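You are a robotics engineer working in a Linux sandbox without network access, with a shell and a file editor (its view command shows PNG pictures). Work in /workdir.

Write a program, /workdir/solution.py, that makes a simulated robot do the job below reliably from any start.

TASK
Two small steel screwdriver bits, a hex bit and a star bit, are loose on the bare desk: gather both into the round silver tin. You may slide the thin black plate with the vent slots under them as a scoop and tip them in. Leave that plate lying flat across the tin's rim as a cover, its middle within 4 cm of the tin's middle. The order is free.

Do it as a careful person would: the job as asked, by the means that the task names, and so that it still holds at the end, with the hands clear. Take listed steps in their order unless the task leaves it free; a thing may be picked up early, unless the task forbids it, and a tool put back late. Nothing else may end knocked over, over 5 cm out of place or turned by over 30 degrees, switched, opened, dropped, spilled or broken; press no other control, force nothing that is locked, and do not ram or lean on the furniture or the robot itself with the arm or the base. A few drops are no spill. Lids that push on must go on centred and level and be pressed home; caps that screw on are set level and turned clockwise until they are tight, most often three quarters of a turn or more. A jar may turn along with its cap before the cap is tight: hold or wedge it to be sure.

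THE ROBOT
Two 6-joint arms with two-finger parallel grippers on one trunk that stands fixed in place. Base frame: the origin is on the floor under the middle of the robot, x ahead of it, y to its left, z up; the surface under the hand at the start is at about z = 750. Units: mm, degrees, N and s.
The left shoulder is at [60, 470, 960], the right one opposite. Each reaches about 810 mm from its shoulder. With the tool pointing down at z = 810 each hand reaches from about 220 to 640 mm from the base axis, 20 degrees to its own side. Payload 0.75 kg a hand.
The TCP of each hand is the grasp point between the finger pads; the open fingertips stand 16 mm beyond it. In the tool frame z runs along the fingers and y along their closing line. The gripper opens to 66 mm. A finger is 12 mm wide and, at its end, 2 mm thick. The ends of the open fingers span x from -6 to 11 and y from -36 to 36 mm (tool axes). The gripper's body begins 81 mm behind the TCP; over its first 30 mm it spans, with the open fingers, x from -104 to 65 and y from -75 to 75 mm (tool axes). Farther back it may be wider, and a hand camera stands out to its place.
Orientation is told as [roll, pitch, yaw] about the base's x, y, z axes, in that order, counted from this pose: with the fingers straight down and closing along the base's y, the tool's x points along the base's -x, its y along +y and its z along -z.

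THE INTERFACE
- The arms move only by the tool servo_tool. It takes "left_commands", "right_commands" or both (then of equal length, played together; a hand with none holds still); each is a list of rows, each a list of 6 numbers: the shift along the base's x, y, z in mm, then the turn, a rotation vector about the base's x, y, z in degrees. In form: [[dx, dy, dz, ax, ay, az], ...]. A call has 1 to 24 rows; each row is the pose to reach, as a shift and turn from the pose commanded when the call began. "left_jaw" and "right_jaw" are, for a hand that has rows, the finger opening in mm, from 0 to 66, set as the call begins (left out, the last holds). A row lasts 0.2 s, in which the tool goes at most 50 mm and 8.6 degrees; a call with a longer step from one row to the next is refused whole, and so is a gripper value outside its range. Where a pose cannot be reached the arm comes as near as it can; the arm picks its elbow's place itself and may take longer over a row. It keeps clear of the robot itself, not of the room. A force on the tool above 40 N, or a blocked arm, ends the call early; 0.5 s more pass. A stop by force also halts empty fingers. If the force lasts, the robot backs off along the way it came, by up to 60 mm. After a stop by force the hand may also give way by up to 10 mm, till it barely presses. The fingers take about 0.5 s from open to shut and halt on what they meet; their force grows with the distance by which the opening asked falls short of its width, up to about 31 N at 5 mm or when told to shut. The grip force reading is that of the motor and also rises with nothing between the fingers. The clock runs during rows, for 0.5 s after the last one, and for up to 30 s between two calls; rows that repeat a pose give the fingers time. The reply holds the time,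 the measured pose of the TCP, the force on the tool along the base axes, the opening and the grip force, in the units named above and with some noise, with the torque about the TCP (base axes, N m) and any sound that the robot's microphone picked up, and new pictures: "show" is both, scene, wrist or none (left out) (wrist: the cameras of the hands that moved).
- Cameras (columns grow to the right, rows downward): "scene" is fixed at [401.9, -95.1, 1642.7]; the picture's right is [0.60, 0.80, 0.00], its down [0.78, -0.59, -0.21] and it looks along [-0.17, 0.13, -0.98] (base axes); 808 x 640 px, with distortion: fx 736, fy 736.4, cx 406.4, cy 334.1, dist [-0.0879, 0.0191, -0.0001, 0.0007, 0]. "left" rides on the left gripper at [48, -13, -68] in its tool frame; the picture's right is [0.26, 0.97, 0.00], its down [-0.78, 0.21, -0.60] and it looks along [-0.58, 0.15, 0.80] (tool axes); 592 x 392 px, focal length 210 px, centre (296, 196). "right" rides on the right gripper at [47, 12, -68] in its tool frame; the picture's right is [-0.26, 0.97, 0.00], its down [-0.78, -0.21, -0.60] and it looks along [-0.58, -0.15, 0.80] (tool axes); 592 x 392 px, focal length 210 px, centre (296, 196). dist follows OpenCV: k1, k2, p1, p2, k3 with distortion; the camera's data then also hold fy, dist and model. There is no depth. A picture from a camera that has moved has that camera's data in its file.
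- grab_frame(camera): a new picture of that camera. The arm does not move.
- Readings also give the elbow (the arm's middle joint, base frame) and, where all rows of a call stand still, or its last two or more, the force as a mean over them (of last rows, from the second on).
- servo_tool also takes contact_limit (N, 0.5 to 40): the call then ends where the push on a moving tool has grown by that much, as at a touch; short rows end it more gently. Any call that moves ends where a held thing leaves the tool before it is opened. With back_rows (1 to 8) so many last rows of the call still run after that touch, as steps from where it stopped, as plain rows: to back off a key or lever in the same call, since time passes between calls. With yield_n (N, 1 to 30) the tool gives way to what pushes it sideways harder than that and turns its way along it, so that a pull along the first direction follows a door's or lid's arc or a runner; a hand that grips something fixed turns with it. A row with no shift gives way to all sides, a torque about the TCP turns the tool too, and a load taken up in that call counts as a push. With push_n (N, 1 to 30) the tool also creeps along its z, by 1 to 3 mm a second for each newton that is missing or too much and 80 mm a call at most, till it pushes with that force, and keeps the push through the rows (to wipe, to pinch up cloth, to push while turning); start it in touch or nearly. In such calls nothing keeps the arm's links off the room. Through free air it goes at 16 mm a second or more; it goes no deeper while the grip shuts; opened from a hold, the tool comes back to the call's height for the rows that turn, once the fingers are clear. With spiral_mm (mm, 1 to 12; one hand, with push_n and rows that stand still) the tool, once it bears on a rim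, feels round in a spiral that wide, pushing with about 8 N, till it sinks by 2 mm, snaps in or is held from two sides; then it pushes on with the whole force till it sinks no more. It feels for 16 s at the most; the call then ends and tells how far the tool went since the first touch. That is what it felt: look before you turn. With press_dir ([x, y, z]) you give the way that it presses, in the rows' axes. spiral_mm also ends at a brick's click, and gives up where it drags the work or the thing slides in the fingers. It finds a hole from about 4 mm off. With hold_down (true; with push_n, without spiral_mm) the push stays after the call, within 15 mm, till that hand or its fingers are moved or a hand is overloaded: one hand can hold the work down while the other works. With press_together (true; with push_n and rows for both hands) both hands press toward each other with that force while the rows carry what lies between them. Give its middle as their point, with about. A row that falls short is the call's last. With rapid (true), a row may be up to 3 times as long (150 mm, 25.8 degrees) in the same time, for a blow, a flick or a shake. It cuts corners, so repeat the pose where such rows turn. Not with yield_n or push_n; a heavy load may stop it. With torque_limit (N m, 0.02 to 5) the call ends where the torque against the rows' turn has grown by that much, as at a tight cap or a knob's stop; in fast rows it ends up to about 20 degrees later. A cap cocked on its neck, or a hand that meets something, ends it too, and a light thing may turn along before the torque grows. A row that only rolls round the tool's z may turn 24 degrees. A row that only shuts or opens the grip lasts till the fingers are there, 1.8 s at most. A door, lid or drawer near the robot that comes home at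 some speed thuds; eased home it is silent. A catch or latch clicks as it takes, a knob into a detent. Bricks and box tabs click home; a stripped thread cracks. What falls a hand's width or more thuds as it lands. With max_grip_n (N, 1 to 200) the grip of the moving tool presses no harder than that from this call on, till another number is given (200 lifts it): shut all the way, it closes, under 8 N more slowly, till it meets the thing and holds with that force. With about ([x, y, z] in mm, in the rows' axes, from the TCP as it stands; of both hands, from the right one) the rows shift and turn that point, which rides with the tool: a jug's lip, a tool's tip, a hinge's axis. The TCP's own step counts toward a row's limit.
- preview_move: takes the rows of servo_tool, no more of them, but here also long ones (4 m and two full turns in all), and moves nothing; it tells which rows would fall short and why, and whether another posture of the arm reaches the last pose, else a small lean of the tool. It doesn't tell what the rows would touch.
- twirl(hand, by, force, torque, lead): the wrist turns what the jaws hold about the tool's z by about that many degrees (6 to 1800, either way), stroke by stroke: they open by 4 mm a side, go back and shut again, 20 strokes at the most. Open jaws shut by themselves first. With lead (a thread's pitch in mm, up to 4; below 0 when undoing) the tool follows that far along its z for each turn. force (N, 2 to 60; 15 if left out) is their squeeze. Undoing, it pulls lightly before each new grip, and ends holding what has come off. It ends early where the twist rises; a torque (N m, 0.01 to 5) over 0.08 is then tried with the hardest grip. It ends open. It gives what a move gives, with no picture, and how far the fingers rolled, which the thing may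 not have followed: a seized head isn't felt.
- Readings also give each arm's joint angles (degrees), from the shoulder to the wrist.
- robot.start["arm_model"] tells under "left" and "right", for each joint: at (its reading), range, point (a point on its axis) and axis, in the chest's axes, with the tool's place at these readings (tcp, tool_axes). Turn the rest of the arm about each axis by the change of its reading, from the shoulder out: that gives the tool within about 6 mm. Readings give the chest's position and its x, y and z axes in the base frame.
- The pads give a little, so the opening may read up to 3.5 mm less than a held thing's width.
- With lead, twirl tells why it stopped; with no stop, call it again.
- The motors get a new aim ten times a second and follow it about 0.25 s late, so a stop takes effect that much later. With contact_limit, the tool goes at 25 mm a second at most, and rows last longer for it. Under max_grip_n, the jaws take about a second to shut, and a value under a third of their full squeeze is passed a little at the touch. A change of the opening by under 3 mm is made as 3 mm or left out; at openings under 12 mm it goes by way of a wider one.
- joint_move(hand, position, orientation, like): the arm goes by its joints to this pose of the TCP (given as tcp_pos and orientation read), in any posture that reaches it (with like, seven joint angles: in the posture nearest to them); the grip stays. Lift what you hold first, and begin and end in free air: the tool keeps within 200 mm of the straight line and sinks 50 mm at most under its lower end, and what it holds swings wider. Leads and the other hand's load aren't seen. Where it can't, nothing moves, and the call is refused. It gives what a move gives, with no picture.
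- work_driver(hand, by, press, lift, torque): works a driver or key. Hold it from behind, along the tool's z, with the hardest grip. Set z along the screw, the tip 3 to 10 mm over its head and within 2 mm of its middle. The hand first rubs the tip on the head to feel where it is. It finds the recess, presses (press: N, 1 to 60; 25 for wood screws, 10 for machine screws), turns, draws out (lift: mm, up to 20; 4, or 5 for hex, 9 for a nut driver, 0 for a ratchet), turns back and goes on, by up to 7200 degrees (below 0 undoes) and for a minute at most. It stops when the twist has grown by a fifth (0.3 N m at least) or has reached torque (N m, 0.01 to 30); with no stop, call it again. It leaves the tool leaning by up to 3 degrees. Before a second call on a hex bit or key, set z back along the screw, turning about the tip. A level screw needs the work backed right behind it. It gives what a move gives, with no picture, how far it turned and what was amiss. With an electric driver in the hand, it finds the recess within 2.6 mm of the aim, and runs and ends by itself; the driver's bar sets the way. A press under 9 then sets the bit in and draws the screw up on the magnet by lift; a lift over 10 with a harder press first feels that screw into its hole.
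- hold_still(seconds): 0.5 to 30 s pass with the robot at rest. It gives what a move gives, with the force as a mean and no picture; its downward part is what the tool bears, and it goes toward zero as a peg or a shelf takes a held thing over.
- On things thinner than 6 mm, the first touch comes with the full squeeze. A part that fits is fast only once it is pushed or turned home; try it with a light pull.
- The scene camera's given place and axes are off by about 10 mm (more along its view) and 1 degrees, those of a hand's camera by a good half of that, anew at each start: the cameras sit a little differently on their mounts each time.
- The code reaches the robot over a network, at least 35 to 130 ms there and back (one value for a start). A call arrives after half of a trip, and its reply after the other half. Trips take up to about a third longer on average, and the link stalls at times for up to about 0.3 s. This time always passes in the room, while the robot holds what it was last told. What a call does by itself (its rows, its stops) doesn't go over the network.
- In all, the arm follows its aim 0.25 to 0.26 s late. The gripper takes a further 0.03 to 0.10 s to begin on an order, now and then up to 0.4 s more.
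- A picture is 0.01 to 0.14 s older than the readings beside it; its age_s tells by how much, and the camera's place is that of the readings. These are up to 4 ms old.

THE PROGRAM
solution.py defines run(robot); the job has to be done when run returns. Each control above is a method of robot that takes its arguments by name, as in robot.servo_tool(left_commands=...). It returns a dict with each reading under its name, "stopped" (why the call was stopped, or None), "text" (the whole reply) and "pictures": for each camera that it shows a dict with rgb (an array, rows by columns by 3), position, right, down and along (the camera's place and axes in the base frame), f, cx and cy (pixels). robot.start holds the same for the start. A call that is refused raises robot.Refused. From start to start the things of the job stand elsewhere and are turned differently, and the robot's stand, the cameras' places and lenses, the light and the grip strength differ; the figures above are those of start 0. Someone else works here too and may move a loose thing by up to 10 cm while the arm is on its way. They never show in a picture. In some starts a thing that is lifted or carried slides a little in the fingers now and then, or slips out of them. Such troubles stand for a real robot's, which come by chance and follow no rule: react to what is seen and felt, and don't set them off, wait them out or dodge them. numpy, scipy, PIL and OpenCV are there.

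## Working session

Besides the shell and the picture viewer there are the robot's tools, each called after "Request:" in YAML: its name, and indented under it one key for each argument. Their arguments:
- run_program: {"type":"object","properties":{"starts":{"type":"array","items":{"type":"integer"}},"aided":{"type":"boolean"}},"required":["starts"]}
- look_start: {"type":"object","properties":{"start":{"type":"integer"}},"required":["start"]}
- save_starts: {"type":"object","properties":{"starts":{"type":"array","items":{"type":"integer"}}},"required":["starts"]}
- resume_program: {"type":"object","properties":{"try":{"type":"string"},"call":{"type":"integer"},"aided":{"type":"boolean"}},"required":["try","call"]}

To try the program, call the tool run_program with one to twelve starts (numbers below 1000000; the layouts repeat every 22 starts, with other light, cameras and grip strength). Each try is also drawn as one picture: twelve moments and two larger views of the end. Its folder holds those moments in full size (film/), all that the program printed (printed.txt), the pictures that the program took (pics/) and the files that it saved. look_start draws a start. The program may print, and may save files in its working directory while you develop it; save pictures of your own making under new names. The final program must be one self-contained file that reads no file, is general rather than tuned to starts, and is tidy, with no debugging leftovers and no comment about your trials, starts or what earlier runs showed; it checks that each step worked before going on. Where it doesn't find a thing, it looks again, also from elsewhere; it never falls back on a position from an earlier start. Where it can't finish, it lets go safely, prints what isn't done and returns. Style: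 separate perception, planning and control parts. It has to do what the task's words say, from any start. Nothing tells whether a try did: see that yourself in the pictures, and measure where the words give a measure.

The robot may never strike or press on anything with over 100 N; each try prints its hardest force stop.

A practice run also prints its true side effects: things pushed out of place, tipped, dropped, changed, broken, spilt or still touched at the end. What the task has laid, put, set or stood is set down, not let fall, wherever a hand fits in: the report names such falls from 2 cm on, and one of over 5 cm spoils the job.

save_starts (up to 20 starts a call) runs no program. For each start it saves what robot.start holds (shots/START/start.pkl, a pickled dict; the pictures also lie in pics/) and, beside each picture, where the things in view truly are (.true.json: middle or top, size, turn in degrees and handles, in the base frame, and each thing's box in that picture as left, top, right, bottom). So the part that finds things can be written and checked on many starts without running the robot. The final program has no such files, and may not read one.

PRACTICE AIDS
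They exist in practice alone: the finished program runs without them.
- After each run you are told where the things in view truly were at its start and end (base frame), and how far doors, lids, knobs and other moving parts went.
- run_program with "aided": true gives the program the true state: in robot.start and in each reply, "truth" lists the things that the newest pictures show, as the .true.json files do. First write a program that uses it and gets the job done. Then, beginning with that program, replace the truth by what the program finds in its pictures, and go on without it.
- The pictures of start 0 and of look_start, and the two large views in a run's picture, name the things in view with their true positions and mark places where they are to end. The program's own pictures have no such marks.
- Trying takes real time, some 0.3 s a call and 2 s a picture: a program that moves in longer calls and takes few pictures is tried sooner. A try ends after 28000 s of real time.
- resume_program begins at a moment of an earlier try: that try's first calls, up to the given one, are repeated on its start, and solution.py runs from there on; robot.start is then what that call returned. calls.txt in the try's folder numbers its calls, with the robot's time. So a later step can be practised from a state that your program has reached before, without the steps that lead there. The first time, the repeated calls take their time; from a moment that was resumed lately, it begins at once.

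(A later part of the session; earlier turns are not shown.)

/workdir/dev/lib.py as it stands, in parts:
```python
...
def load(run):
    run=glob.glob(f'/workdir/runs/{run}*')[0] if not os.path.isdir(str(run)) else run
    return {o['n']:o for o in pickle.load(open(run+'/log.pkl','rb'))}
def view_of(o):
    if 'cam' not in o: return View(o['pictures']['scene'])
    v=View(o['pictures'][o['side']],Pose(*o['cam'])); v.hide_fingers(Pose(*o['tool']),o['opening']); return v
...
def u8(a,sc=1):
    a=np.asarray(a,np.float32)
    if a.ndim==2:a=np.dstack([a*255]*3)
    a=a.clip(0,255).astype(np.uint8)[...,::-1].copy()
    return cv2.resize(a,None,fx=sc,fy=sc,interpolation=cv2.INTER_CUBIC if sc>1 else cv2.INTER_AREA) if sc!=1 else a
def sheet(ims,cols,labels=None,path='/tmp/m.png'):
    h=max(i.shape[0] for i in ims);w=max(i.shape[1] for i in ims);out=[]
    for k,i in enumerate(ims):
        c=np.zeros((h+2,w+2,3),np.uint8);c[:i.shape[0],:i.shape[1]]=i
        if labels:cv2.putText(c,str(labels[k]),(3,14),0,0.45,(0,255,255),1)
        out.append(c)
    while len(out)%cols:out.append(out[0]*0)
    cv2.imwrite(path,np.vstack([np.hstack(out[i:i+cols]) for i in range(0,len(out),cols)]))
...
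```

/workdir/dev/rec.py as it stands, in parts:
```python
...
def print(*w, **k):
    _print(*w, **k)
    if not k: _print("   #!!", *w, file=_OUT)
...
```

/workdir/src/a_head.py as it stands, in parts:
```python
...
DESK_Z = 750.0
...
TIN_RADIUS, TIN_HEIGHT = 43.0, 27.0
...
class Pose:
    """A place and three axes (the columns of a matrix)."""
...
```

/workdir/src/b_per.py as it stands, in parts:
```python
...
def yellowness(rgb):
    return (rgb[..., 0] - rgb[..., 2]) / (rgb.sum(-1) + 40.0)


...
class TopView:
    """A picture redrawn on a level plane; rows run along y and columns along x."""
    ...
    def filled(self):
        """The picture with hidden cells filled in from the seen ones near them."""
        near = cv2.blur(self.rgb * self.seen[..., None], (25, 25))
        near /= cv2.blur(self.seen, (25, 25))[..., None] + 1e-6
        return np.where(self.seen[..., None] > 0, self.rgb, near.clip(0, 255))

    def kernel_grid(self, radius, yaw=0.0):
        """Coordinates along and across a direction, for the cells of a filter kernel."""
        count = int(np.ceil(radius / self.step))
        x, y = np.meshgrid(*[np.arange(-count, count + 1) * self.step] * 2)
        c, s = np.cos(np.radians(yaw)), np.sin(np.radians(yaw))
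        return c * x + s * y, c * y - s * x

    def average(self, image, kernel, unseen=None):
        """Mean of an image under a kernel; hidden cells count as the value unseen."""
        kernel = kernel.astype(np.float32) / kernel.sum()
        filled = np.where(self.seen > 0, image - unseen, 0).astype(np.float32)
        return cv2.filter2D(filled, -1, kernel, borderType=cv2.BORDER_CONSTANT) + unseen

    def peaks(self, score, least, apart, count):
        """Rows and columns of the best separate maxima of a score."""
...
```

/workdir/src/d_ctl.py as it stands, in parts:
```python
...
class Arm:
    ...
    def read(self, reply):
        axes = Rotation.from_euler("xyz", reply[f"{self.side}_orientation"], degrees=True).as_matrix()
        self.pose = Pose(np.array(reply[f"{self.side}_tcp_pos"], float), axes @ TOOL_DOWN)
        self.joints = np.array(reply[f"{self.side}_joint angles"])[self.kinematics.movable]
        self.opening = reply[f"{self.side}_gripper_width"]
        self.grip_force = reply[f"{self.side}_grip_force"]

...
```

```bash
cd /workdir && cat src/e_job.py; cat build.sh tr.sh dev/rec.py dev/lib.py mm.py
```

```text
# ======================================================================================
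# The job
# ======================================================================================

MOST_TRIES = 12          # for the bits, and again for the plate
LOOK_HEIGHT = 55.0
SEARCH_PLACES = [(x, y) for y in (-60, -170, 60, 170) for x in (380, 500)]


class Job:
    def __init__(self, robot):
        self.robot = robot
        self.arms = [Arm(robot, side) for side in ("left", "right")]
        self.rim = None                  # of the tin, as last seen
        self.scene_error = np.zeros(3)   # from where the scene camera shows the tin to where a hand found it
        self.ruled_out = []              # places where a close look showed no bit
        self.released = self.counted = 0
        self.misses = 0                  # grasps that have failed in a row
        self.roll_trim = 0.0

    # ---- Finding things

    def clear_for(self, arm):
        for other in self.arms:
            if other is not arm:
                other.park()
        return arm

    def scene(self):
        picture = self.robot.grab_frame(camera="scene")["pictures"]["scene"]
        return View(picture, camera_pose(picture).moved(self.scene_error))

    def overview(self):
        self.clear_for(None)
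        return self.scene()

    def views(self, overview):
        """The overview, and then views from the hands over all parts of the desk."""
        yield overview
        for x, y in SEARCH_PLACES:
            arm = self.clear_for(self.arms[y < 0])
            arm.approach(Pose(np.array([x, y, DESK_Z + 130]), tool_axes(0)))
            yield arm.look()

    def search(self, find, overview, name):
        found = next(filter(None, map(find, self.views(overview))), None)
        if found is None:
            raise StepFailed(f"the {name} is nowhere to be seen")
        return found.pose

    def loose_bit(self, view):
        """The likeliest bit on the desk that no close look has ruled out."""
        bits = [bit for bit in find_bits(view) if flat_distance(bit.pose.at, self.rim.at) > TIN_RADIUS
                and all(flat_distance(bit.pose.at, place) > 12 for place in self.ruled_out)]
        return max(bits, key=lambda bit: bit.score / (1 + (flat_distance(bit.pose.at, self.rim.at) / 250) ** 2),
                   default=None)

    def find_rim_from(self, arm, view):
        """Measure the tin from over it; where it has gone, ask the scene camera."""
        rim = measure_tin(view, arm.desk_z, self.rim.at)
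        if rim is None:
            found = find_tin(self.scene())
            if found is None or flat_distance(found.pose.at, self.rim.at) < 10:
                raise StepFailed("the tin is not seen from the hand")
            rim = lying(*found.pose.at[:2], arm.desk_z + TIN_HEIGHT)
        shift, self.rim = flat_distance(rim.at, self.rim.at), rim
        return shift

    # ---- The bits

    def gather_bits(self):
        """One step toward having all bits in the tin; True once they are."""
        overview = self.overview()
        self.rim = self.search(find_tin, overview, "tin")
        views = [overview] if self.released >= BIT_COUNT else self.views(overview)
        bit = next(filter(None, map(self.loose_bit, views)), None)
        if bit is None:
            self.ruled_out.clear()
            return max(self.released, self.counted) >= BIT_COUNT
        arm = self.choose_arm_for_bit(bit.pose)
        self.pick_bit(arm, bit.pose)
        self.put_bit_in_tin(arm)
        return min(self.released, self.counted) >= BIT_COUNT

    def choose_arm_for_bit(self, bit):
        costs = {}
        for arm in self.arms:
            grasps = plan_bit_grasps(arm.kinematics, bit, arm.desk_z, self.rim)
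            if grasps and plan_tin_visit(arm.kinematics, self.rim, tool_axes(0)) is not None:
                costs[arm] = grasps[0].cost
        if not costs:
            self.ruled_out.append(bit.at)
            raise StepFailed("no arm reaches both the bit and the tin")
        return self.clear_for(min(costs, key=costs.get))

    def choose_grasp(self, arm, bit, rim):
        grasps = plan_bit_grasps(arm.kinematics, bit, arm.desk_z, rim)
        if not grasps:
            raise StepFailed("the bit is out of reach")
        return grasps[0]

    def pick_bit(self, arm, guess):
        kinematics = arm.kinematics
        grasp = self.choose_grasp(arm, guess, self.rim)
        arm.approach(grasp.pose(kinematics, guess, arm.desk_z).moved(LOOK_HEIGHT * UP))
        view = arm.look()
        bit = nearest_bit(view, arm.desk_z, guess.at, 45)
        if bit is None:
            self.ruled_out.append(guess.at)
            raise StepFailed("no bit lies where one was seen")
        rim = measure_tin(view, arm.desk_z, self.rim.at) or self.rim.moved((bit.at - guess.at) * [1, 1, 0])
        grasp = self.choose_grasp(arm, bit, rim)
        for height in (24, 11):
            arm.settle(grasp.pose(kinematics, bit, arm.desk_z).moved(height * UP), within=2.0, pace=12,
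                       jaw=grasp.opening)
            bit = nearest_bit(arm.look(), arm.desk_z, bit.at, 12)
            if bit is None:
                raise StepFailed("the bit is no longer where it was")
        self.misses += 1
        if not arm.touch_down(grasp.pose(kinematics, bit, arm.desk_z), 12) or arm.height() > 8:
            raise StepFailed("the fingers did not come down on the desk")
        desk_z = arm.desk_z + arm.height()
        if not arm.grip(grasp.width):
            raise StepFailed("the fingers missed the bit")
        arm.desk_z, self.misses = desk_z, 0
        self.rim = lying(*rim.at[:2], desk_z + TIN_HEIGHT)

    def put_bit_in_tin(self, arm):
        aside = 0 if arm.load.width > BIT_WIDTH else 8 * (-1) ** self.released
        for _ in range(4):
            axes = plan_tin_visit(arm.kinematics, self.rim, arm.pose.axes)
            if axes is None:
                raise StepFailed("the tin is out of reach")
            arm.carry(over_tin_floor(self.rim, axes, aside))
            if self.find_rim_from(arm, arm.look()) < 8:
                break
        else:
            raise StepFailed("the tin does not stay in place")
        arm.settle(over_tin_floor(self.rim, axes, aside), within=3.0, degrees=2.0, pace=8)
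        if not arm.is_holding():
            raise StepFailed("the bit has slipped out")
        arm.let_go()
        self.released += 1
        arm.set_jaw(JAW_OPEN)
        view = arm.look()
        self.find_rim_from(arm, view)
        self.counted = count_bits_in_tin(view, self.rim)

    # ---- The plate

    def cover_tin(self):
        """One try at laying the plate on the tin; True once it lies there."""
        overview = self.overview()
        guess = self.search(find_plate, overview, "plate")
        if flat_distance(guess.at, self.rim.at) > TIN_RADIUS + PLATE_WIDTH / 2:
            self.rim = self.search(find_tin, overview, "tin")
        arm, grip = self.choose_arm_for_plate(guess)
        arm.approach((arm.kinematics.facing(guess) @ grip).moved(LOOK_HEIGHT * UP))
        plate = measure_plate(arm.look(), arm.desk_z, guess.at)
        if plate is None:
            raise StepFailed("the plate is not where it was seen")
        self.rim = lying(*(self.rim.at + plate.at - guess.at)[:2], arm.desk_z + TIN_HEIGHT)
        held = self.pick_plate(arm, arm.kinematics.facing(plate), grip)
        self.lay_plate(arm, held)
        arm.look()
        return True

    def choose_arm_for_plate(self, plate):
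        pitches = {arm: plan_plate_pitch(arm.kinematics, plate, self.rim.at) for arm in self.arms}
        able = [arm for arm in self.arms if pitches[arm] is not None]
        if not able:
            raise StepFailed("no arm reaches both the plate and the tin")
        arm = max(able, key=pitches.get)
        return self.clear_for(arm), plate_grip(pitches[arm])

    def follow_plate(self, arm, plate):
        fit = fit_plate(arm.look(), plate, 4)
        if fit is None:
            raise StepFailed("the plate is no longer where it was")
        return fit.pose

    def pick_plate(self, arm, plate, grip):
        """Pinch the plate's long edges with both fingertips on the desk; gives its pose in the hand."""
        grip = grip.moved(np.zeros(3), [self.roll_trim, 0, 0])
        arm.settle((plate @ grip).moved(20 * UP), within=2.0, degrees=0.6, pace=12)
        for _ in range(4):
            plate = self.follow_plate(arm, plate)
            arm.settle((plate @ grip).moved(6 * UP), within=1.5, degrees=0.4, pace=12)
            plate = self.follow_plate(arm, plate)
            arm.touch_down(plate @ grip, 5)
            plate = self.follow_plate(arm, plate)
            error = grip.step_to(plate.inverse() @ arm.pose)
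            note("grip error", error)
            if abs(error[1]) < 4.5 and error[2] < 0.8 and abs(error[3]) < 0.5:
                break
            arm.move(arm.pose.moved(12 * UP))
        else:
            raise StepFailed("the fingertips do not come level beside the plate")
        arm.desk_z += arm.height()
        if not arm.grip(PLATE_WIDTH):
            pushed = plate.to_inner(self.follow_plate(arm, plate).at)[1]
            self.roll_trim -= 0.6 * np.sign(pushed)
            raise StepFailed("the fingers missed the plate's edges")
        return arm.pose.inverse() @ self.follow_plate(arm, plate)

    def lay_plate(self, arm, held):
        kinematics = arm.kinematics
        for _ in range(4):
            target = plate_laid_at(kinematics, self.rim.at) @ held.inverse()
            if not kinematics.reaches(target, -0.02):
                raise StepFailed("the tin is out of reach")
            arm.carry(target)
            view = arm.look()
            fit = fit_plate(view, arm.pose @ held, 4)
            if fit is not None:
                held = arm.pose.inverse() @ fit.pose
            view.hide(plate_corners(arm.pose @ held, 1))
            if self.find_rim_from(arm, view) < 8:
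                break
        else:
            raise StepFailed("the tin does not stay in place")
        if not arm.touch_down(plate_laid_at(kinematics, self.rim.at) @ held.inverse(), 8):
            raise StepFailed("the plate does not meet the rim")
        arm.look()
        arm.let_go()

    # ---- The whole

    def persist(self, step):
        """Repeat a step till it reports success; after a mishap, free the hands and start it afresh."""
        for _ in range(MOST_TRIES):
            try:
                if step():
                    return True
            except (StepFailed, self.robot.Refused) as mishap:
                print(f"Trying again: {mishap}.")
                self.free_hands()
        return False

    def free_hands(self):
        for arm in self.arms:
            for _ in range(3):
                try:
                    arm.put_back()
                    arm.rise(TRAVEL_HEIGHT)
                    break
                except (StepFailed, self.robot.Refused) as mishap:
                    print(f"While letting go: {mishap}.")

    def run(self):
        if not self.persist(self.gather_bits):
            print("Not done: not both bits are in the tin.")
        if self.rim is None or not self.persist(self.cover_tin):
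            print("Not done: the plate does not cover the tin.")
        self.persist(self.overview)


def run(robot):
    Job(robot).run()
#!/bin/bash
# build.sh [final | experiment files...]
cd /workdir
cat src/a_head.py src/b_per.py src/c_plan.py src/d_ctl.py src/e_job.py > solution.py
[ "$1" = final ] || cat "$@" dev/rec.py < /dev/null >> solution.py
python3 -m py_compile solution.py
#!/bin/bash
# compact trace: tr.sh run [from] [to] [full]
d=$(ls -d /workdir/runs/$1* | head -1)
awk -v a=${2:-0} -v b=${3:-9999} '/^ *[0-9]+ /{n=$1} n>=a&&n<=b{ if($1=="err"){sub(/^ *err/," e");printf "%s",$0} else if($1=="#"){printf " %s",$0} else printf "\n%s",$0 } END{print ""}' $d/trace.txt | sed -E 's/\[ +/[/g; s/ +/ /g; s/ \]/]/g; s/\. / /g; s/\.\]/]/g; s/array//g; s/np\.(float|int)(64|32)//g; s/([0-9]\.[0-9]{2})[0-9]+/\1/g; s/(e \[[^ ]+ [^ ]+ [^ ]+) [^]]*\]/\1]/g; s/ g[01] / /; s/ t[0-9]+ / /' | if [ -z "$4" ]; then grep -E 'picture|#|stop|e \[[^ ]+ [^ ]+ -?([6-9]|[0-9]{2})' | cut -c1-260; else cut -c1-260; fi


# ---- development recorder
import pickle as _pickle
np.set_printoptions(precision=1, suppress=True, linewidth=200)
_LOG = []
_OUT = open("trace.txt", "w")
def note(*words):
    print("   #", *words, file=_OUT)
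_print = print
def print(*w, **k):
    _print(*w, **k)
    if not k: _print("   #!!", *w, file=_OUT)
class _Rec:
    def __init__(s, r): s._r = r; s.start = r.start; s.Refused = r.Refused; s.n = 0; _LOG.append(dict(r.start, n=0, kind="start"))
    def __getattr__(s, name):
        def f(**k):
            s.n += 1
            o = getattr(s._r, name)(**k)
            _LOG.append(dict(o, n=s.n, kind=name, args=k))
            if name == "grab_frame": print(f"{s.n:3d} picture {k['camera']}", file=_OUT)
            elif name == "servo_tool":
                h = "left" if "left_commands" in k else "right"; r = k[h + "_commands"]
                print(f"{s.n:3d} {h[0]} t{o['time']:.0f} p{np.array(o[h+'_tcp_pos'])} o{np.array(o[h+'_orientation'])} Fz{o[h+'_wrist_force'][2]} w{o[h+'_gripper_width']} g{o[h+'_grip_force']:.0f} {o['stopped'] or ''} {o.get('sound') or ''}", file=_OUT)
            return o
        return f
_look = Arm.look
def _look2(self, *a, **k):
    v = _look(self, *a, **k); _LOG[-1].update(cam=(v.pose.at, v.pose.axes), tool=(self.pose.at, self.pose.axes), opening=self.opening, desk_z=self.desk_z, side=self.side, mounts=len(self.mounts)); return v
Arm.look = _look2
_move = Arm.move
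def _move2(self, target, *a, **k):
    _move(self, target, *a, **k); e = target.step_to(self.pose); _LOG[-1].update(err=e)
    print("        err", e, file=_OUT)
Arm.move = _move2
def _fmt(r):
    if isinstance(r, list): return "[" + "; ".join(_fmt(x) for x in r[:5]) + "]"
    if isinstance(r, Pose): return f"{r.at} y{heading(r.axes[:,0]):.0f}" + (f" n{np.degrees(r.axes[:2,2])}" if r.axes[2,2] < 0.99999 else "")
    if isinstance(r, Sighting): return f"{_fmt(r.pose)} s{r.score:.2f}"
    if isinstance(r, Fit): return f"{_fmt(r.pose)} {r.matched.sum()}/{r.seen.sum()}"
    if isinstance(r, BitGrasp): return f"G(e{int(r.by_ends)} p{r.pitch} r{r.roll} o{r.opening} c{r.cost:.1f})"
    return str(r)
def _spy(name, first=False):
    f = globals().get(name)
    if f is None: return
    def g(*a, **k):
        r = f(*a, **k); note(name, _fmt(r[:1] if first else r))
        _LOG[-1].setdefault("spy", []).append((name, _fmt(r), [(x.at, x.axes) if isinstance(x, Pose) else x for x in a if not isinstance(x, (View, Kinematics))]))
        return r
    globals()[name] = g
for _n in "find_bits find_tin fit_rim find_plate fit_plate count_bits_in_tin plan_plate_pitch tips_unlevel".split(): _spy(_n)
_spy("plan_bit_grasps", True)
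_run = run
def run(robot):
    try: _run(_Rec(robot))
    finally:
        _OUT.close(); _pickle.dump(_LOG, open("log.pkl", "wb"))
import sys,pickle,glob,json,os,time
import numpy as np
exec(''.join(open(f'/workdir/src/{n}.py').read() for n in ('a_head','b_per','c_plan','d_ctl')))
np.set_printoptions(precision=1,suppress=True,linewidth=200)
def load(run):
    run=glob.glob(f'/workdir/runs/{run}*')[0] if not os.path.isdir(str(run)) else run
    return {o['n']:o for o in pickle.load(open(run+'/log.pkl','rb'))}
def view_of(o):
    if 'cam' not in o: return View(o['pictures']['scene'])
    v=View(o['pictures'][o['side']],Pose(*o['cam'])); v.hide_fingers(Pose(*o['tool']),o['opening']); return v
def kin_of(L,s):
    st=L[0];return Kinematics(st['arm_model'][s],Pose(np.array(st['chest position']),np.array(st['chest axes']).T))
def u8(a,sc=1):
    a=np.asarray(a,np.float32)
    if a.ndim==2:a=np.dstack([a*255]*3)
    a=a.clip(0,255).astype(np.uint8)[...,::-1].copy()
    return cv2.resize(a,None,fx=sc,fy=sc,interpolation=cv2.INTER_CUBIC if sc>1 else cv2.INTER_AREA) if sc!=1 else a
def sheet(ims,cols,labels=None,path='/tmp/m.png'):
    h=max(i.shape[0] for i in ims);w=max(i.shape[1] for i in ims);out=[]
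    for k,i in enumerate(ims):
        c=np.zeros((h+2,w+2,3),np.uint8);c[:i.shape[0],:i.shape[1]]=i
        if labels:cv2.putText(c,str(labels[k]),(3,14),0,0.45,(0,255,255),1)
        out.append(c)
    while len(out)%cols:out.append(out[0]*0)
    cv2.imwrite(path,np.vstack([np.hstack(out[i:i+cols]) for i in range(0,len(out),cols)]))
def truth(s):
    T={}
    for c in ['scene','left','right']:
        for t in json.load(open(f'/workdir/shots/{s}/pics/000_{c}.true.json'))['things']: T.setdefault(t['name'],t)
    return {k:np.array(T[n]['centre']) if n in T else None for k,n in dict(hex='hex bit',star='star bit',tin='screw tin',plate='memory cover').items()}
import cv2,sys,numpy as np,glob,os
# usage: mm.py rundir cols scale names...
d=sys.argv[1];cols=int(sys.argv[2]);sc=float(sys.argv[3])
fs=[]
for n in sys.argv[4:]: fs+=sorted(glob.glob(f'{d}/{n}.png'))
ims=[]
for f in fs:
    im=cv2.imread(f); im=cv2.resize(im,(int(592*sc),int(392*sc)),interpolation=cv2.INTER_AREA if sc<1 else cv2.INTER_CUBIC)
    cv2.putText(im,os.path.basename(f)[:-4],(5,18),0,0.55,(0,255,255),1); ims.append(im)
while len(ims)%cols: ims.append(ims[0]*0)
cv2.imwrite('/tmp/m.png',np.vstack([np.hstack(ims[i:i+cols]) for i in range(0,len(ims),cols)]))
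```

```bash
cd /workdir && ls runs runs/010* | head -80; ./tr.sh 010_start13 75 140 full
```

```text
runs:
003_start0
004_start0
005_start0
006_start0
007_start0
007_start1
008_start1
009_start1
010_start0
010_start13
010_start21

runs/010_start0:
calls.txt
film
film.png
log.pkl
pics
printed.txt
solution.py
trace.txt

runs/010_start13:
calls.txt
film
film.png
log.pkl
pics
printed.txt
solution.py
trace.txt

runs/010_start21:
calls.txt
film
film.png
log.pkl
pics
printed.txt
solution.py
trace.txt

 75 picture left # fit_plate [353.3 131.6 754.8]] 136/136 # grip error [-1 -0.6 -0.3 0.1 -0 0]
 76 l p[353.3 132.2 771] o[-5 -26.1 -81.3] Fz9.4 w54.2 g25 
 77 picture left # fit_plate [352.2 130.4 754.9]] 119/119
 78 l p[351.4 135.3 804.9] o[-5.3 -25.5 -81.7] Fz-9.4 w54.2 g25 e [-1.9 3.1 -5.8]
 79 l p[352.3 131.2 810.7] o[-5.1 -26 -81.5] Fz-8.4 w54.2 g25 e [-1 -1 -0]
 80 l p[349 75.4 810.1] o[-3.5 -25.7 -77.2] Fz3.7 w54.2 g25 e [0.8 1.7 -0.1]
 81 l p[344.1 16.7 809.7] o[-2.9 -25.5 -72.9] Fz2.6 w54.2 g25 e [0.1 0.5 -0]
 82 l p[339.9 -40.6 808.4] o[-1.3 -24.9 -68.8] Fz2.6 w54.2 g25 e [0 0.7 -0.8]
 83 l p[336.1 -99.1 807.9] o[-0.1 -25.2 -64.3] Fz1.8 w54.2 g24 e [0.4 -0.4 -0.8]
 84 picture left # fit_plate [337.2 -100.5 791.1]] 87/119 # find_tin [336.2 -92 777.6] y0 s0.10 # fit_rim None # fit_rim None
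 85 picture scene # find_tin [480 106 777] y0 s0.24
 86 l p[365.2 -61.8 809.8] o[0.2 -25.3 -59.6] Fz-5.5 w54.2 g25 e [0.6 -3.8 1.7]
 87 l p[392 -15.9 807.6] o[0.3 -25 -54.9] Fz-6.1 w54.2 g25 e [-1 1 -0.8]
 88 l p[422.2 24.7 808.8] o[0.7 -24.7 -50.4] Fz-7.0 w54.2 g25 e [0.7 0.4 0.2]
 89 l p[449.9 65.8 808.8] o[0.5 -24.6 -45.8] Fz-5.8 w54.2 g24 e [-0 0.4 -0.1]
 90 l p[478.2 105.8 809.1] o[1.1 -24.8 -41.6] Fz-6.9 w54.2 g25 e [-0.2 -0.7 0]
 91 picture left # fit_plate [479.4 105.2 792.8]] 108/119 # find_tin [500 156 777.6] y0 s0.15 # fit_rim [470 159 813.2] y-1 n[16.1 5] 25/28
 92 l p[469.3 159.4 808.8] o[0.5 -24.7 -37.4] Fz-5.4 w54.2 g24 e [0.4 -0.3 0]
 93 picture left # fit_plate [470.9 158.5 792]] 92/120 # find_tin [480 225 777.6] y0 s0.13 # fit_rim None # fit_rim None
 94 picture scene # find_tin [322 -112 777] y0 s0.46
 95 l p[443 117.5 805.5] o[0.3 -24.3 -42] Fz2.0 w54.2 g25 e [-1.6 3.1 -3.3]
 96 l p[420.9 69.8 808.3] o[0.3 -24.6 -46.7] Fz2.7 w54.2 g26 e [1 0.3 -0.5]
 97 l p[394.6 24.3 808.7] o[0.5 -24.9 -52] Fz2.3 w54.2 g25 e [-0.6 -0.2 -0.1]
 98 l p[369.9 -20.5 808.4] o[0.1 -24.6 -56.3] Fz2.6 w54.2 g25 e [-0.6 -0.1 -0.4]
 99 l p[345.8 -64.7 808.8] o[0.2 -25.2 -61.3] Fz2.0 w54.2 g25 e [0 0.7 0]
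100 l p[321.4 -110.9 806.5] o[0.3 -24.5 -66.3] Fz2.2 w54.2 g25 e [0.3 -0.6 -2.2]
101 picture left # fit_plate [322 -112 790.1]] y0 s0.11 # fit_rim [336 -99.9 775.6] y0 n[0.3 -0.6] 28/39
 #!! Trying again: the tin does not stay in place.
102 l p[328.9 -65.1 813.6] o[-0.8 -25.8 -69.4] Fz-4.6 w54.2 g25 e [1 -3.1 6.3]
103 l p[335.1 -12.6 808] o[-1.6 -24.6 -72.7] Fz-6.8 w54.2 g25 e [0.8 0.5 -0.2]
104 l p[339.2 36 808.3] o[-2.9 -25.1 -75.7] Fz-6.5 w54.2 g25 e [-1.6 0.2 -0.7]
105 l p[347.8 84 809.2] o[-4 -25.7 -78.4] Fz-7.8 w54.2 g25 e [0.6 -0.7 -0.6]
106 l p[353.7 133.7 810.7] o[-4.7 -25.9 -82.3] Fz-7.9 w54.2 g25 e [0 0.1 0]
107 l p[352.9 135 774.8] o[-5 -25.7 -82] Fz4.9 w54.2 g25 e [-0.8 1.4 -0.3]
108 l p[352.4 135.4 771.5] o[-5.1 -25.6 -81.9] Fz3.9 w54.2 g25 e [-0.5 0.4 -0.8]
109 l p[352.7 135.1 771.1] o[-5 -25.7 -82] Fz9.6 w54.2 g25 e [0.3 -0.3 2.1]
110 l p[353.8 133.9 771.2] o[-5 -26.1 -81.9] Fz11.7 w54.2 g25 e [1.1 -1.2 2.6]
111 l p[356.5 135.2 771.1] o[-4.9 -26.2 -80.9] Fz9.2 w65.0 
112 l p[354.7 135.8 837.5] o[-5.3 -25.7 -81.6] Fz-10.3 w65.2 e [-1.8 0.6 -3.6]
113 l p[357.1 134.4 842] o[-4.4 -26.3 -81.2] Fz-5.0 w65.2 e [0.6 -0.8 0.9]
114 l p[227.9 389.6 1018] o[0.2 0.1 -0.2] Fz-7.3 w65.2 e [-2.2 -0.5 -2]
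115 picture scene # find_plate [330 122 751.5]] y0 s0.62 # plan_plate_pitch -25 # plan_plate_pitch -35
116 l p[329.8 123.8 853.2] o[-0.5 -25.1 -89.7] Fz3.6 w65.2 e [-0.2 1.1 0.1]
117 l p[331.3 121.8 823.9] o[0.1 -25.2 -90.1] Fz5.6 w65.2 e [1.3 -0.9 0.8]
118 picture left # find_plate [346 130 752.1]] y96 n[4.4 0.9] 95/95 # find_plate [338 158 779.1]] y96 n[4.4 1.1] 95/95
119 l p[345.3 136.2 788.4] o[-4.8 -25.2 -82] Fz5.3 w65.2 e [-1.9 0.8 -1]
120 l p[347.1 134.5 789.7] o[-4.9 -25.2 -81.7] Fz2.8 w65.2 e [-0.1 -0.9 0.3]
121 picture left # fit_plate [350.7 132.7 754.5]] 127/127
122 l p[351.9 134.4 776.2] o[-5.1 -25.3 -81.8] Fz5.6 w65.2 e [0 0.7 -0.8]
123 picture left # fit_plate [351.9 132.4 754.7]] 133/133
124 l p[352.8 133.9 774.7] o[-5.2 -25.5 -81.6] Fz6.0 w65.2 e [0.9 -0.5 1]
125 l p[353.3 133.8 772.7] o[-5.1 -25.6 -81.6] Fz6.4 w65.2 e [0.5 -0.1 0.5]
126 l p[353.3 133.8 771.1] o[-5.1 -25.6 -81.6] Fz7.6 w65.0 e [0 0 0.9]
127 l p[354.1 133.1 771.3] o[-5.1 -25.8 -81.4] Fz11.8 w64.8 e [0.8 -0.7 2.7]
128 picture left # fit_plate [352.5 132 755.2]] 133/133 # grip error [0 0.5 -0.3 -0.1 0 0.2]
129 l p[355.3 132.4 771.1] o[-4.9 -25.9 -81.2] Fz9.2 w54.2 g25 
130 picture left # fit_plate [354.1 131.6 755]] 116/116
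131 l p[354.2 135.1 807] o[-5.1 -25.5 -81.5] Fz-9.9 w54.2 g25 e [-1.1 2.7 -3.8]
132 l p[354.8 132 811.1] o[-4.9 -26 -81.6] Fz-8.5 w54.2 g25 e [-0.5 -0.4 0.3]
133 l p[350.5 74.4 809.8] o[-3.7 -25.5 -77.1] Fz4.3 w54.2 g25 e [-0.1 0.2 -0.7]
134 l p[346.2 16.9 808.6] o[-2.4 -25.2 -72.4] Fz3.5 w54.2 g25 e [-0.1 0.5 -1.3]
135 l p[343.1 -41.4 809] o[-0.9 -25.2 -68.4] Fz3.1 w54.2 g25 e [1 -0 -0.4]
136 l p[337.3 -99.5 808.3] o[-0.5 -25 -63.7] Fz2.6 w54.2 g25 e [-0.6 -0.3 -0.5]
137 picture left # fit_plate [337.7 -100 791.9]] 85/116 # find_tin None # fit_rim None
138 picture scene # find_tin [480 106 777] y0 s0.23
139 l p[366.3 -61.9 813.1] o[0.1 -25.7 -59.5] Fz-6.3 w54.2 g26 e [0.6 -3.5 4.6]
140 l p[394 -16.9 809.3] o[-0.1 -24.8 -54.4] Fz-5.9 w54.2 g25 e [-0.1 0.4 0.7]
```

View /workdir/start0/pics/000_scene.png

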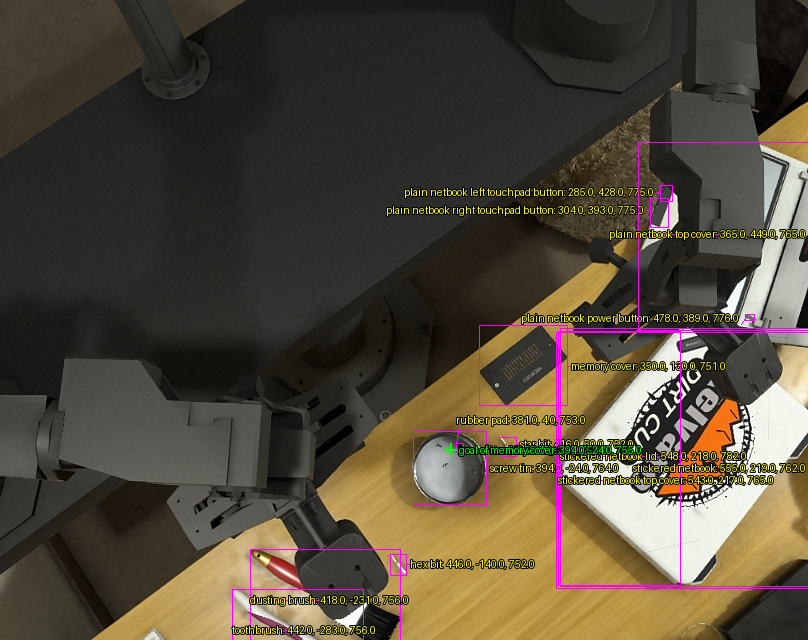

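```bash
cd /workdir && ls runs/010_start13/pics | head -80 | tr '\n' ' '; cat > /tmp/a.py <<'E'
exec(open('/workdir/dev/lib.py').read())
ims=[];lab=[]
for r in ['010_start13','010_start0','010_start21']:
    L=load(r)
    for n,o in L.items():
        if 'cam' in o and 50<o['opening']<58 and o['tool'][0][2]>795:
            sp=[s for s in o.get('spy',[]) if s[0]=='fit_rim']
            print(r,n,o['tool'][0],[s[1] for s in sp])
E
python3 /tmp/a.py
```

```text
000_left.json 000_left.png 000_right.json 000_right.png 000_scene.json 000_scene.png 004_scene.json 004_scene.png 008_left.json 008_left.png 010_left.json 010_left.png 012_left.json 012_left.png 027_left.json 027_left.png 034_left.json 034_left.png 041_scene.json 041_scene.png 045_right.json 045_right.png 047_right.json 047_right.png 049_right.json 049_right.png 063_right.json 063_right.png 065_right.json 065_right.png 071_right.json 071_right.png 074_scene.json 074_scene.png 078_left.json 078_left.png 081_left.json 081_left.png 086_left.json 086_left.png 092_left.json 092_left.png 094_left.json 094_left.png 102_left.json 102_left.png 103_scene.json 103_scene.png 110_left.json 110_left.png 112_left.json 112_left.png 113_scene.json 113_scene.png 121_left.json 121_left.png 138_scene.json 138_scene.png 141_left.json 141_left.png 145_left.json 145_left.png 147_left.json 147_left.png 152_left.json 152_left.png 154_left.json 154_left.png 162_left.json 162_left.png 163_scene.json 163_scene.png 169_left.json 169_left.png 171_left.json 171_left.png 172_scene.json 172_scene.png 179_left.json 179_left.png 010_start13 84 [336.1 -99.1 807.9] ['None', 'None']
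010_start13 91 [478.2 105.8 809.1] ['[470.  159.  813.2] y-1 n[16.1  5. ] 25/28']
010_start13 93 [469.3 159.4 808.8] ['None', 'None']
010_start13 101 [ 321.4 -110.9  806.5] ['[336.  -99.9 775.6] y0 n[ 0.3 -0.6] 28/39']
010_start13 137 [337.3 -99.5 808.3] ['None']
010_start13 144 [478.6 106.1 809.1] ['[467.5 158.7 815.7] y-1 n[17.5  5.3] 24/28']
010_start13 146 [465.4 157.8 807.9] ['None', 'None']
010_start13 154 [ 321.7 -111.5  808.3] ['[334.8 -99.8 776.4] y0 n[ 0.4 -0.1] 28/41']
010_start13 193 [ 337.3 -101.3  807.6] ['[ 341.2 -102.8  776.2] y-0 n[3.3 1.7] 23/27']
010_start13 197 [ 343.1 -106.2  796.8] []
010_start0 96 [387.9 -28.7 804.8] ['None', 'None']
010_start0 104 [520.4  97.8 806.7] ['None', 'None']
010_start0 110 [402.3 -48.5 804.5] ['[383.1 -39.5 775.6] y-0 n[-1.1 -0.4] 27/27']
010_start0 113 [383.  -39.4 805.1] ['[382.  -40.  777.2] y-0 n[-1.5 -0.9] 29/29']
010_start21 86 [397.5 -15.  807.9] ['None', '[398.9  -8.3 778.9] y-0 n[3.9 0.8] 31/31']
010_start21 91 [402.9 -14.9 796.4] []
```

```bash
cd /workdir && cat > /tmp/a.py <<'E'
exec(open('/workdir/dev/lib.py').read())
ims=[];lab=[]
for r,n in [('010_start13',84),('010_start13',193),('010_start0',96),('010_start0',113),('010_start21',86),('010_start21',91)]:
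    o=load(r)[n]; v=view_of(o); ims.append(u8(v.rgb)); lab.append(f'{r} {n}')
sheet(ims,2,lab)
E
python3 /tmp/a.py
```

```text
(no output)
```

View /tmp/m.png

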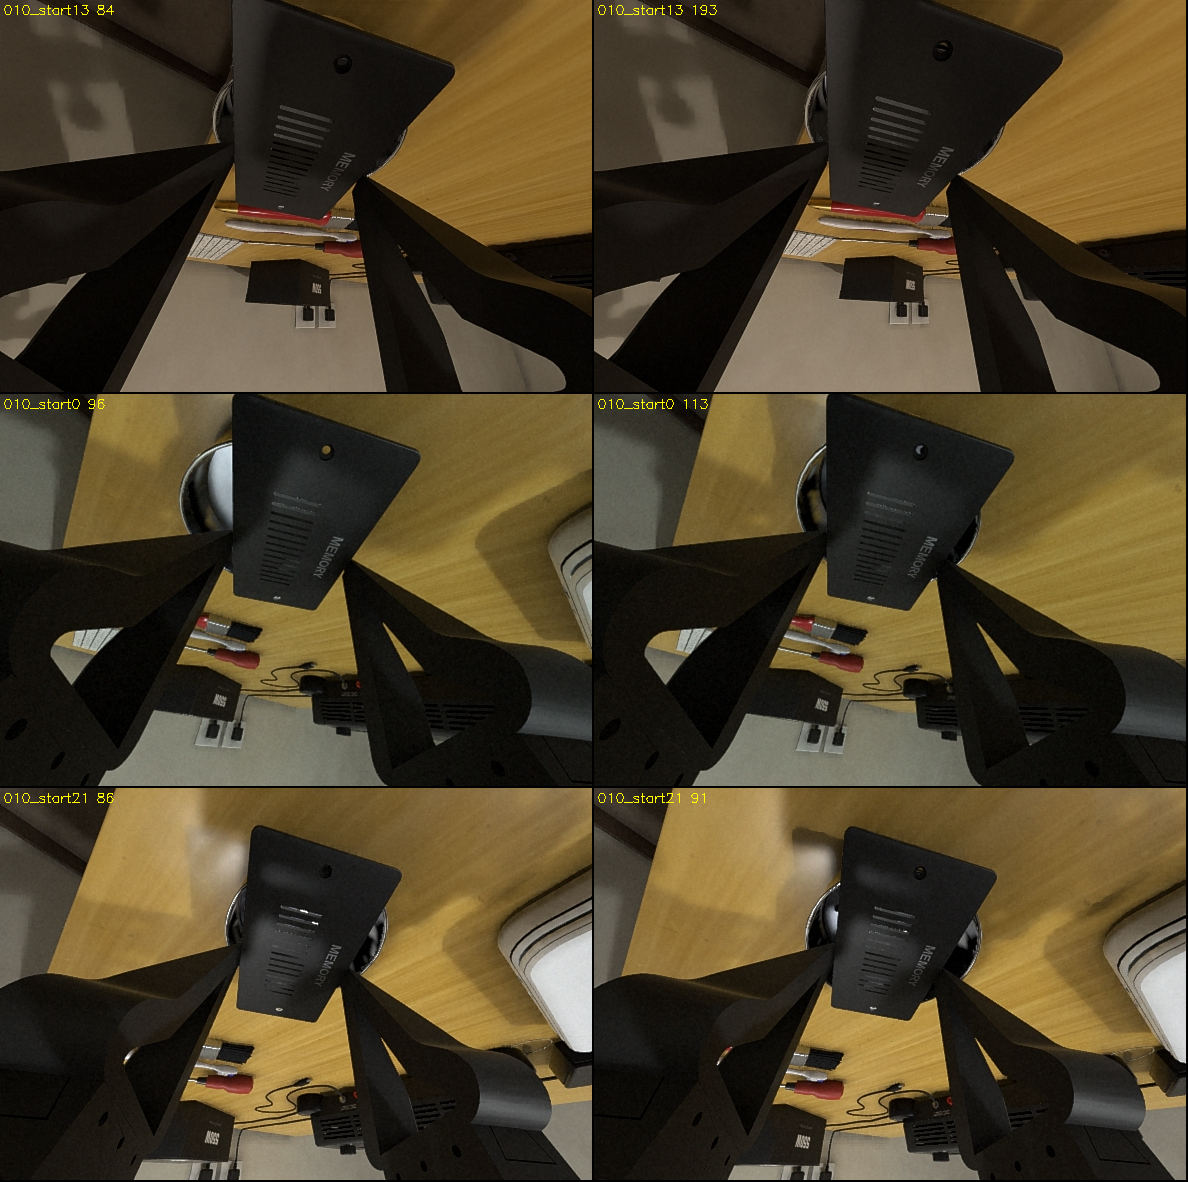

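```bash
cd /workdir && cat > /tmp/a.py <<'E'
exec(open('/workdir/dev/lib.py').read())
ims=[];lab=[]
for r in ['006_start0','010_start13','010_start0','010_start21']:
    L=load(r)
    for n,o in L.items():
        sp=[s for s in o.get('spy',[]) if s[0]=='count_bits_in_tin']
        if sp:
            rim=Pose(*sp[0][2][0]); v=view_of(o)
            t=TopView(v,rim.at[2]-TIN_HEIGHT+3,0.3,rim.at,52)
            ims.append(u8(t.rgb*(0.3+0.7*t.seen[...,None])*1.3)); lab.append(f'{r} {n}')
            print(r,n,o['tool'][0],o['cam'][0],rim.at)
sheet(ims,4,lab)
E
python3 /tmp/a.py
```

```text
010_start13 28 [ 348.9 -105.9  835.5] [308.3 -49.2 873.6] [ 338.  -103.9  778.1]
010_start13 58 [ 345.6 -123.1  838.3] [ 297.3 -114.6  918.3] [ 340.8 -118.   776.5]
010_start0 34 [391.2 -46.7 840. ] [346.7   1.6 897.5] [385.4 -38.6 777. ]
010_start0 59 [391.6 -42.2 839.6] [345.8 -29.1 914.9] [385.1 -36.  780.1]
010_start21 24 [404.5  -5.1 842.7] [350.3  -6.6 924.6] [397.  -12.2 782.4]
010_start21 50 [412.5 -26.5 839. ] [376.2 -50.2 910. ] [402.1 -27.1 777.5]
```

View /tmp/m.png

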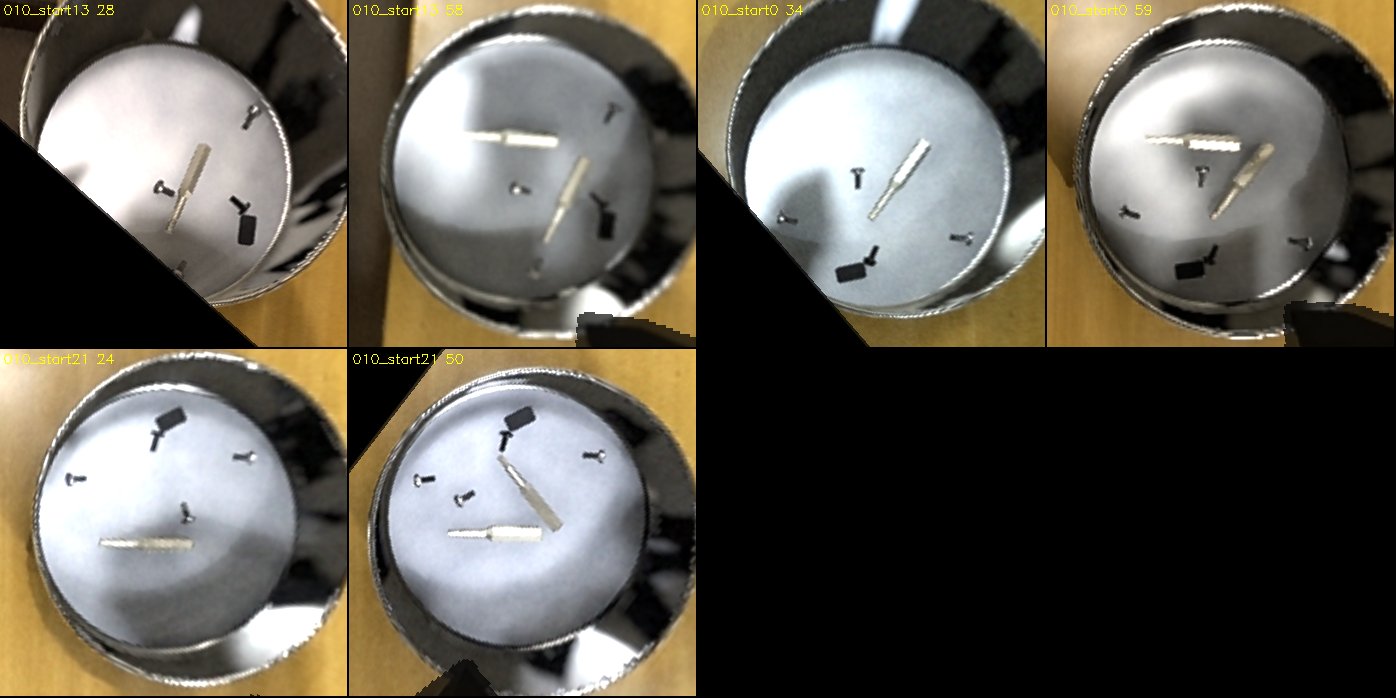

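```bash
cd /workdir && cat > /tmp/a.py <<'E'
exec(open('/workdir/dev/lib.py').read())
def bits_in_tin(view, rim):
    top = TopView(view, rim.at[2] - TIN_HEIGHT + 3, 0.5, rim.at, TIN_RADIUS)
    ground = cv2.medianBlur(top.filled().astype(np.uint8), 31).astype(np.float32)
    tint = np.clip((yellowness(top.rgb) - yellowness(ground))/0.03, -1, 1)
    odd = np.clip(np.abs(np.log((top.rgb.sum(-1)+30)/(ground.sum(-1)+30)))/0.2,0,1)
    steel = 0.6*tint+0.4*odd
    best=np.zeros(tint.shape,np.float32); by=best.copy()
    for yaw in np.arange(0,180,7.5):
        along, across = top.kernel_grid(16, yaw)
        parts=[]
        for s in (-1,0,1):
            span=np.abs(along-8*s)<4.5
            core=top.average(steel, span&(np.abs(across)<1.1),0.0)
            fl=np.max([top.average(steel, span&(np.abs(across-k*4)<1.1),0.0) for k in (-1,1)],axis=0)
            parts.append(core-fl)
        sc=0.6*np.min(parts,axis=0)+0.4*np.mean(parts,axis=0)
        by[sc>best]=yaw; best=np.maximum(best,sc).astype(np.float32)
    r,c=np.indices(best.shape); d=np.hypot(r-best.shape[0]/2,c-best.shape[1]/2)*top.step
    best[d>TIN_RADIUS-8]=0
    return top,steel,best,by
ims=[];lab=[]
for r in ['010_start13','010_start0','010_start21']:
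    L=load(r)
    for n,o in L.items():
        sp=[s for s in o.get('spy',[]) if s[0]=='count_bits_in_tin']
        if sp:
            rim=Pose(*sp[0][2][0]); v=view_of(o)
            t0=time.time();top,steel,best,by=bits_in_tin(v,rim)
            pk=top.peaks(best,0.05,10,5)
            print(r,n,[f'{best[p]:.2f}' for p in pk],time.time()-t0)
            ims+=[u8(top.rgb*1.3,1.3),u8(steel*0.7+0.3,1.3),u8(best,1.3)]; lab+=[f'{r} {n}','','']
sheet(ims,6,lab)
E
python3 /tmp/a.py
```

```text
010_start13 28 ['0.79', '0.38', '0.35', '0.25', '0.21'] 0.31317567825317383
010_start13 58 ['0.77', '0.58', '0.31', '0.27', '0.25'] 0.3053922653198242
010_start0 34 ['0.62', '0.38', '0.18', '0.16', '0.15'] 0.3179450035095215
010_start0 59 ['0.66', '0.53', '0.50', '0.23', '0.22'] 0.31523919105529785
010_start21 24 ['0.76', '0.33', '0.26', '0.15', '0.13'] 0.3213522434234619
010_start21 50 ['0.86', '0.85', '0.42', '0.24', '0.18'] 0.31550097465515137
```

View /tmp/m.png

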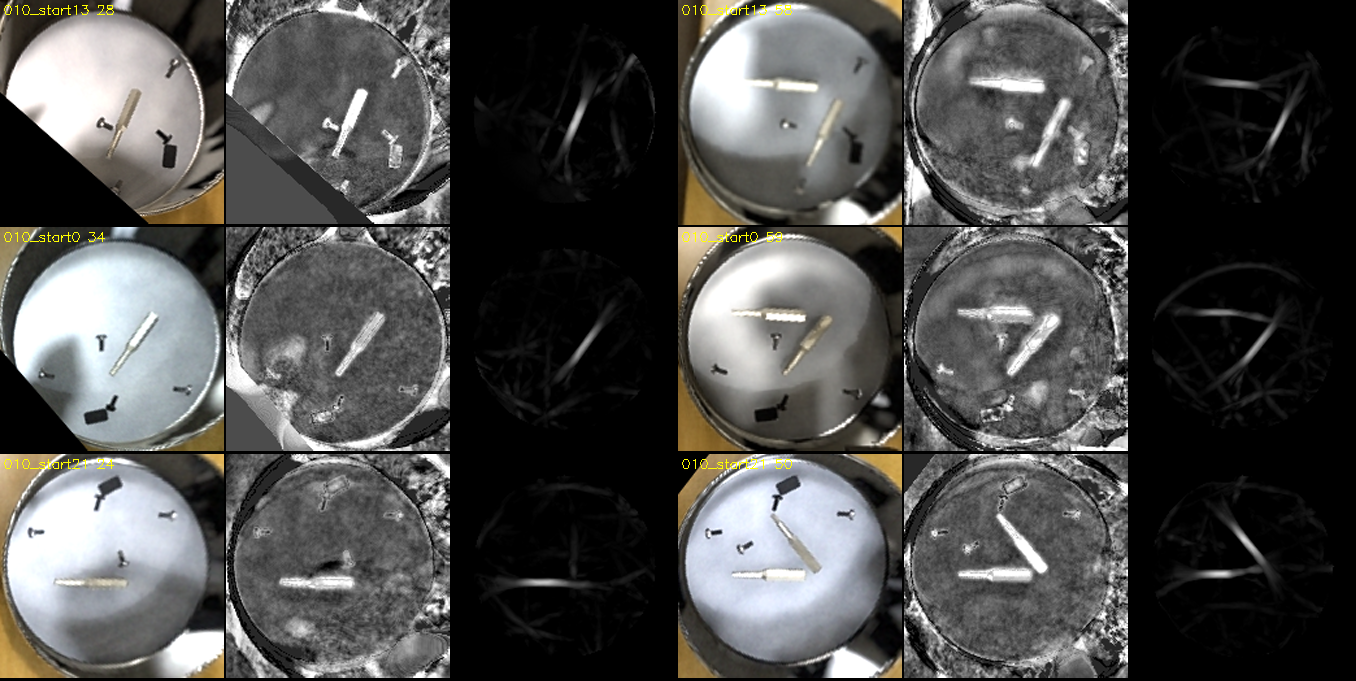

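```bash
cd /workdir && cat > /tmp/a.py <<'E'
exec(open('/workdir/dev/lib.py').read())
ims=[];lab=[]
for r,k in [('010_start13',0),('010_start0',-2),('010_start21',3)]:
    L=load(r)
    ns=[n for n,o in L.items() if o['kind']=='grab_frame' and o['args']['camera']=='scene']
    print(r,ns)
    n=ns[0] if k==0 else ns[3]
    v=view_of(L[n]); top=TopView(v,DESK_Z,2.0)
    wood=top.wood()
    ims+=[u8(top.rgb,1.1),u8(wood*top.seen,1.1)]; lab+=[f'{r} {n}','']
sheet(ims,6,lab)
E
python3 /tmp/a.py
```

```text
010_start13 [3, 33, 60, 85, 94, 115, 138, 147, 168, 203]
010_start0 [3, 37, 61, 71, 97, 105, 124]
010_start21 [3, 26, 52, 61, 97]
```

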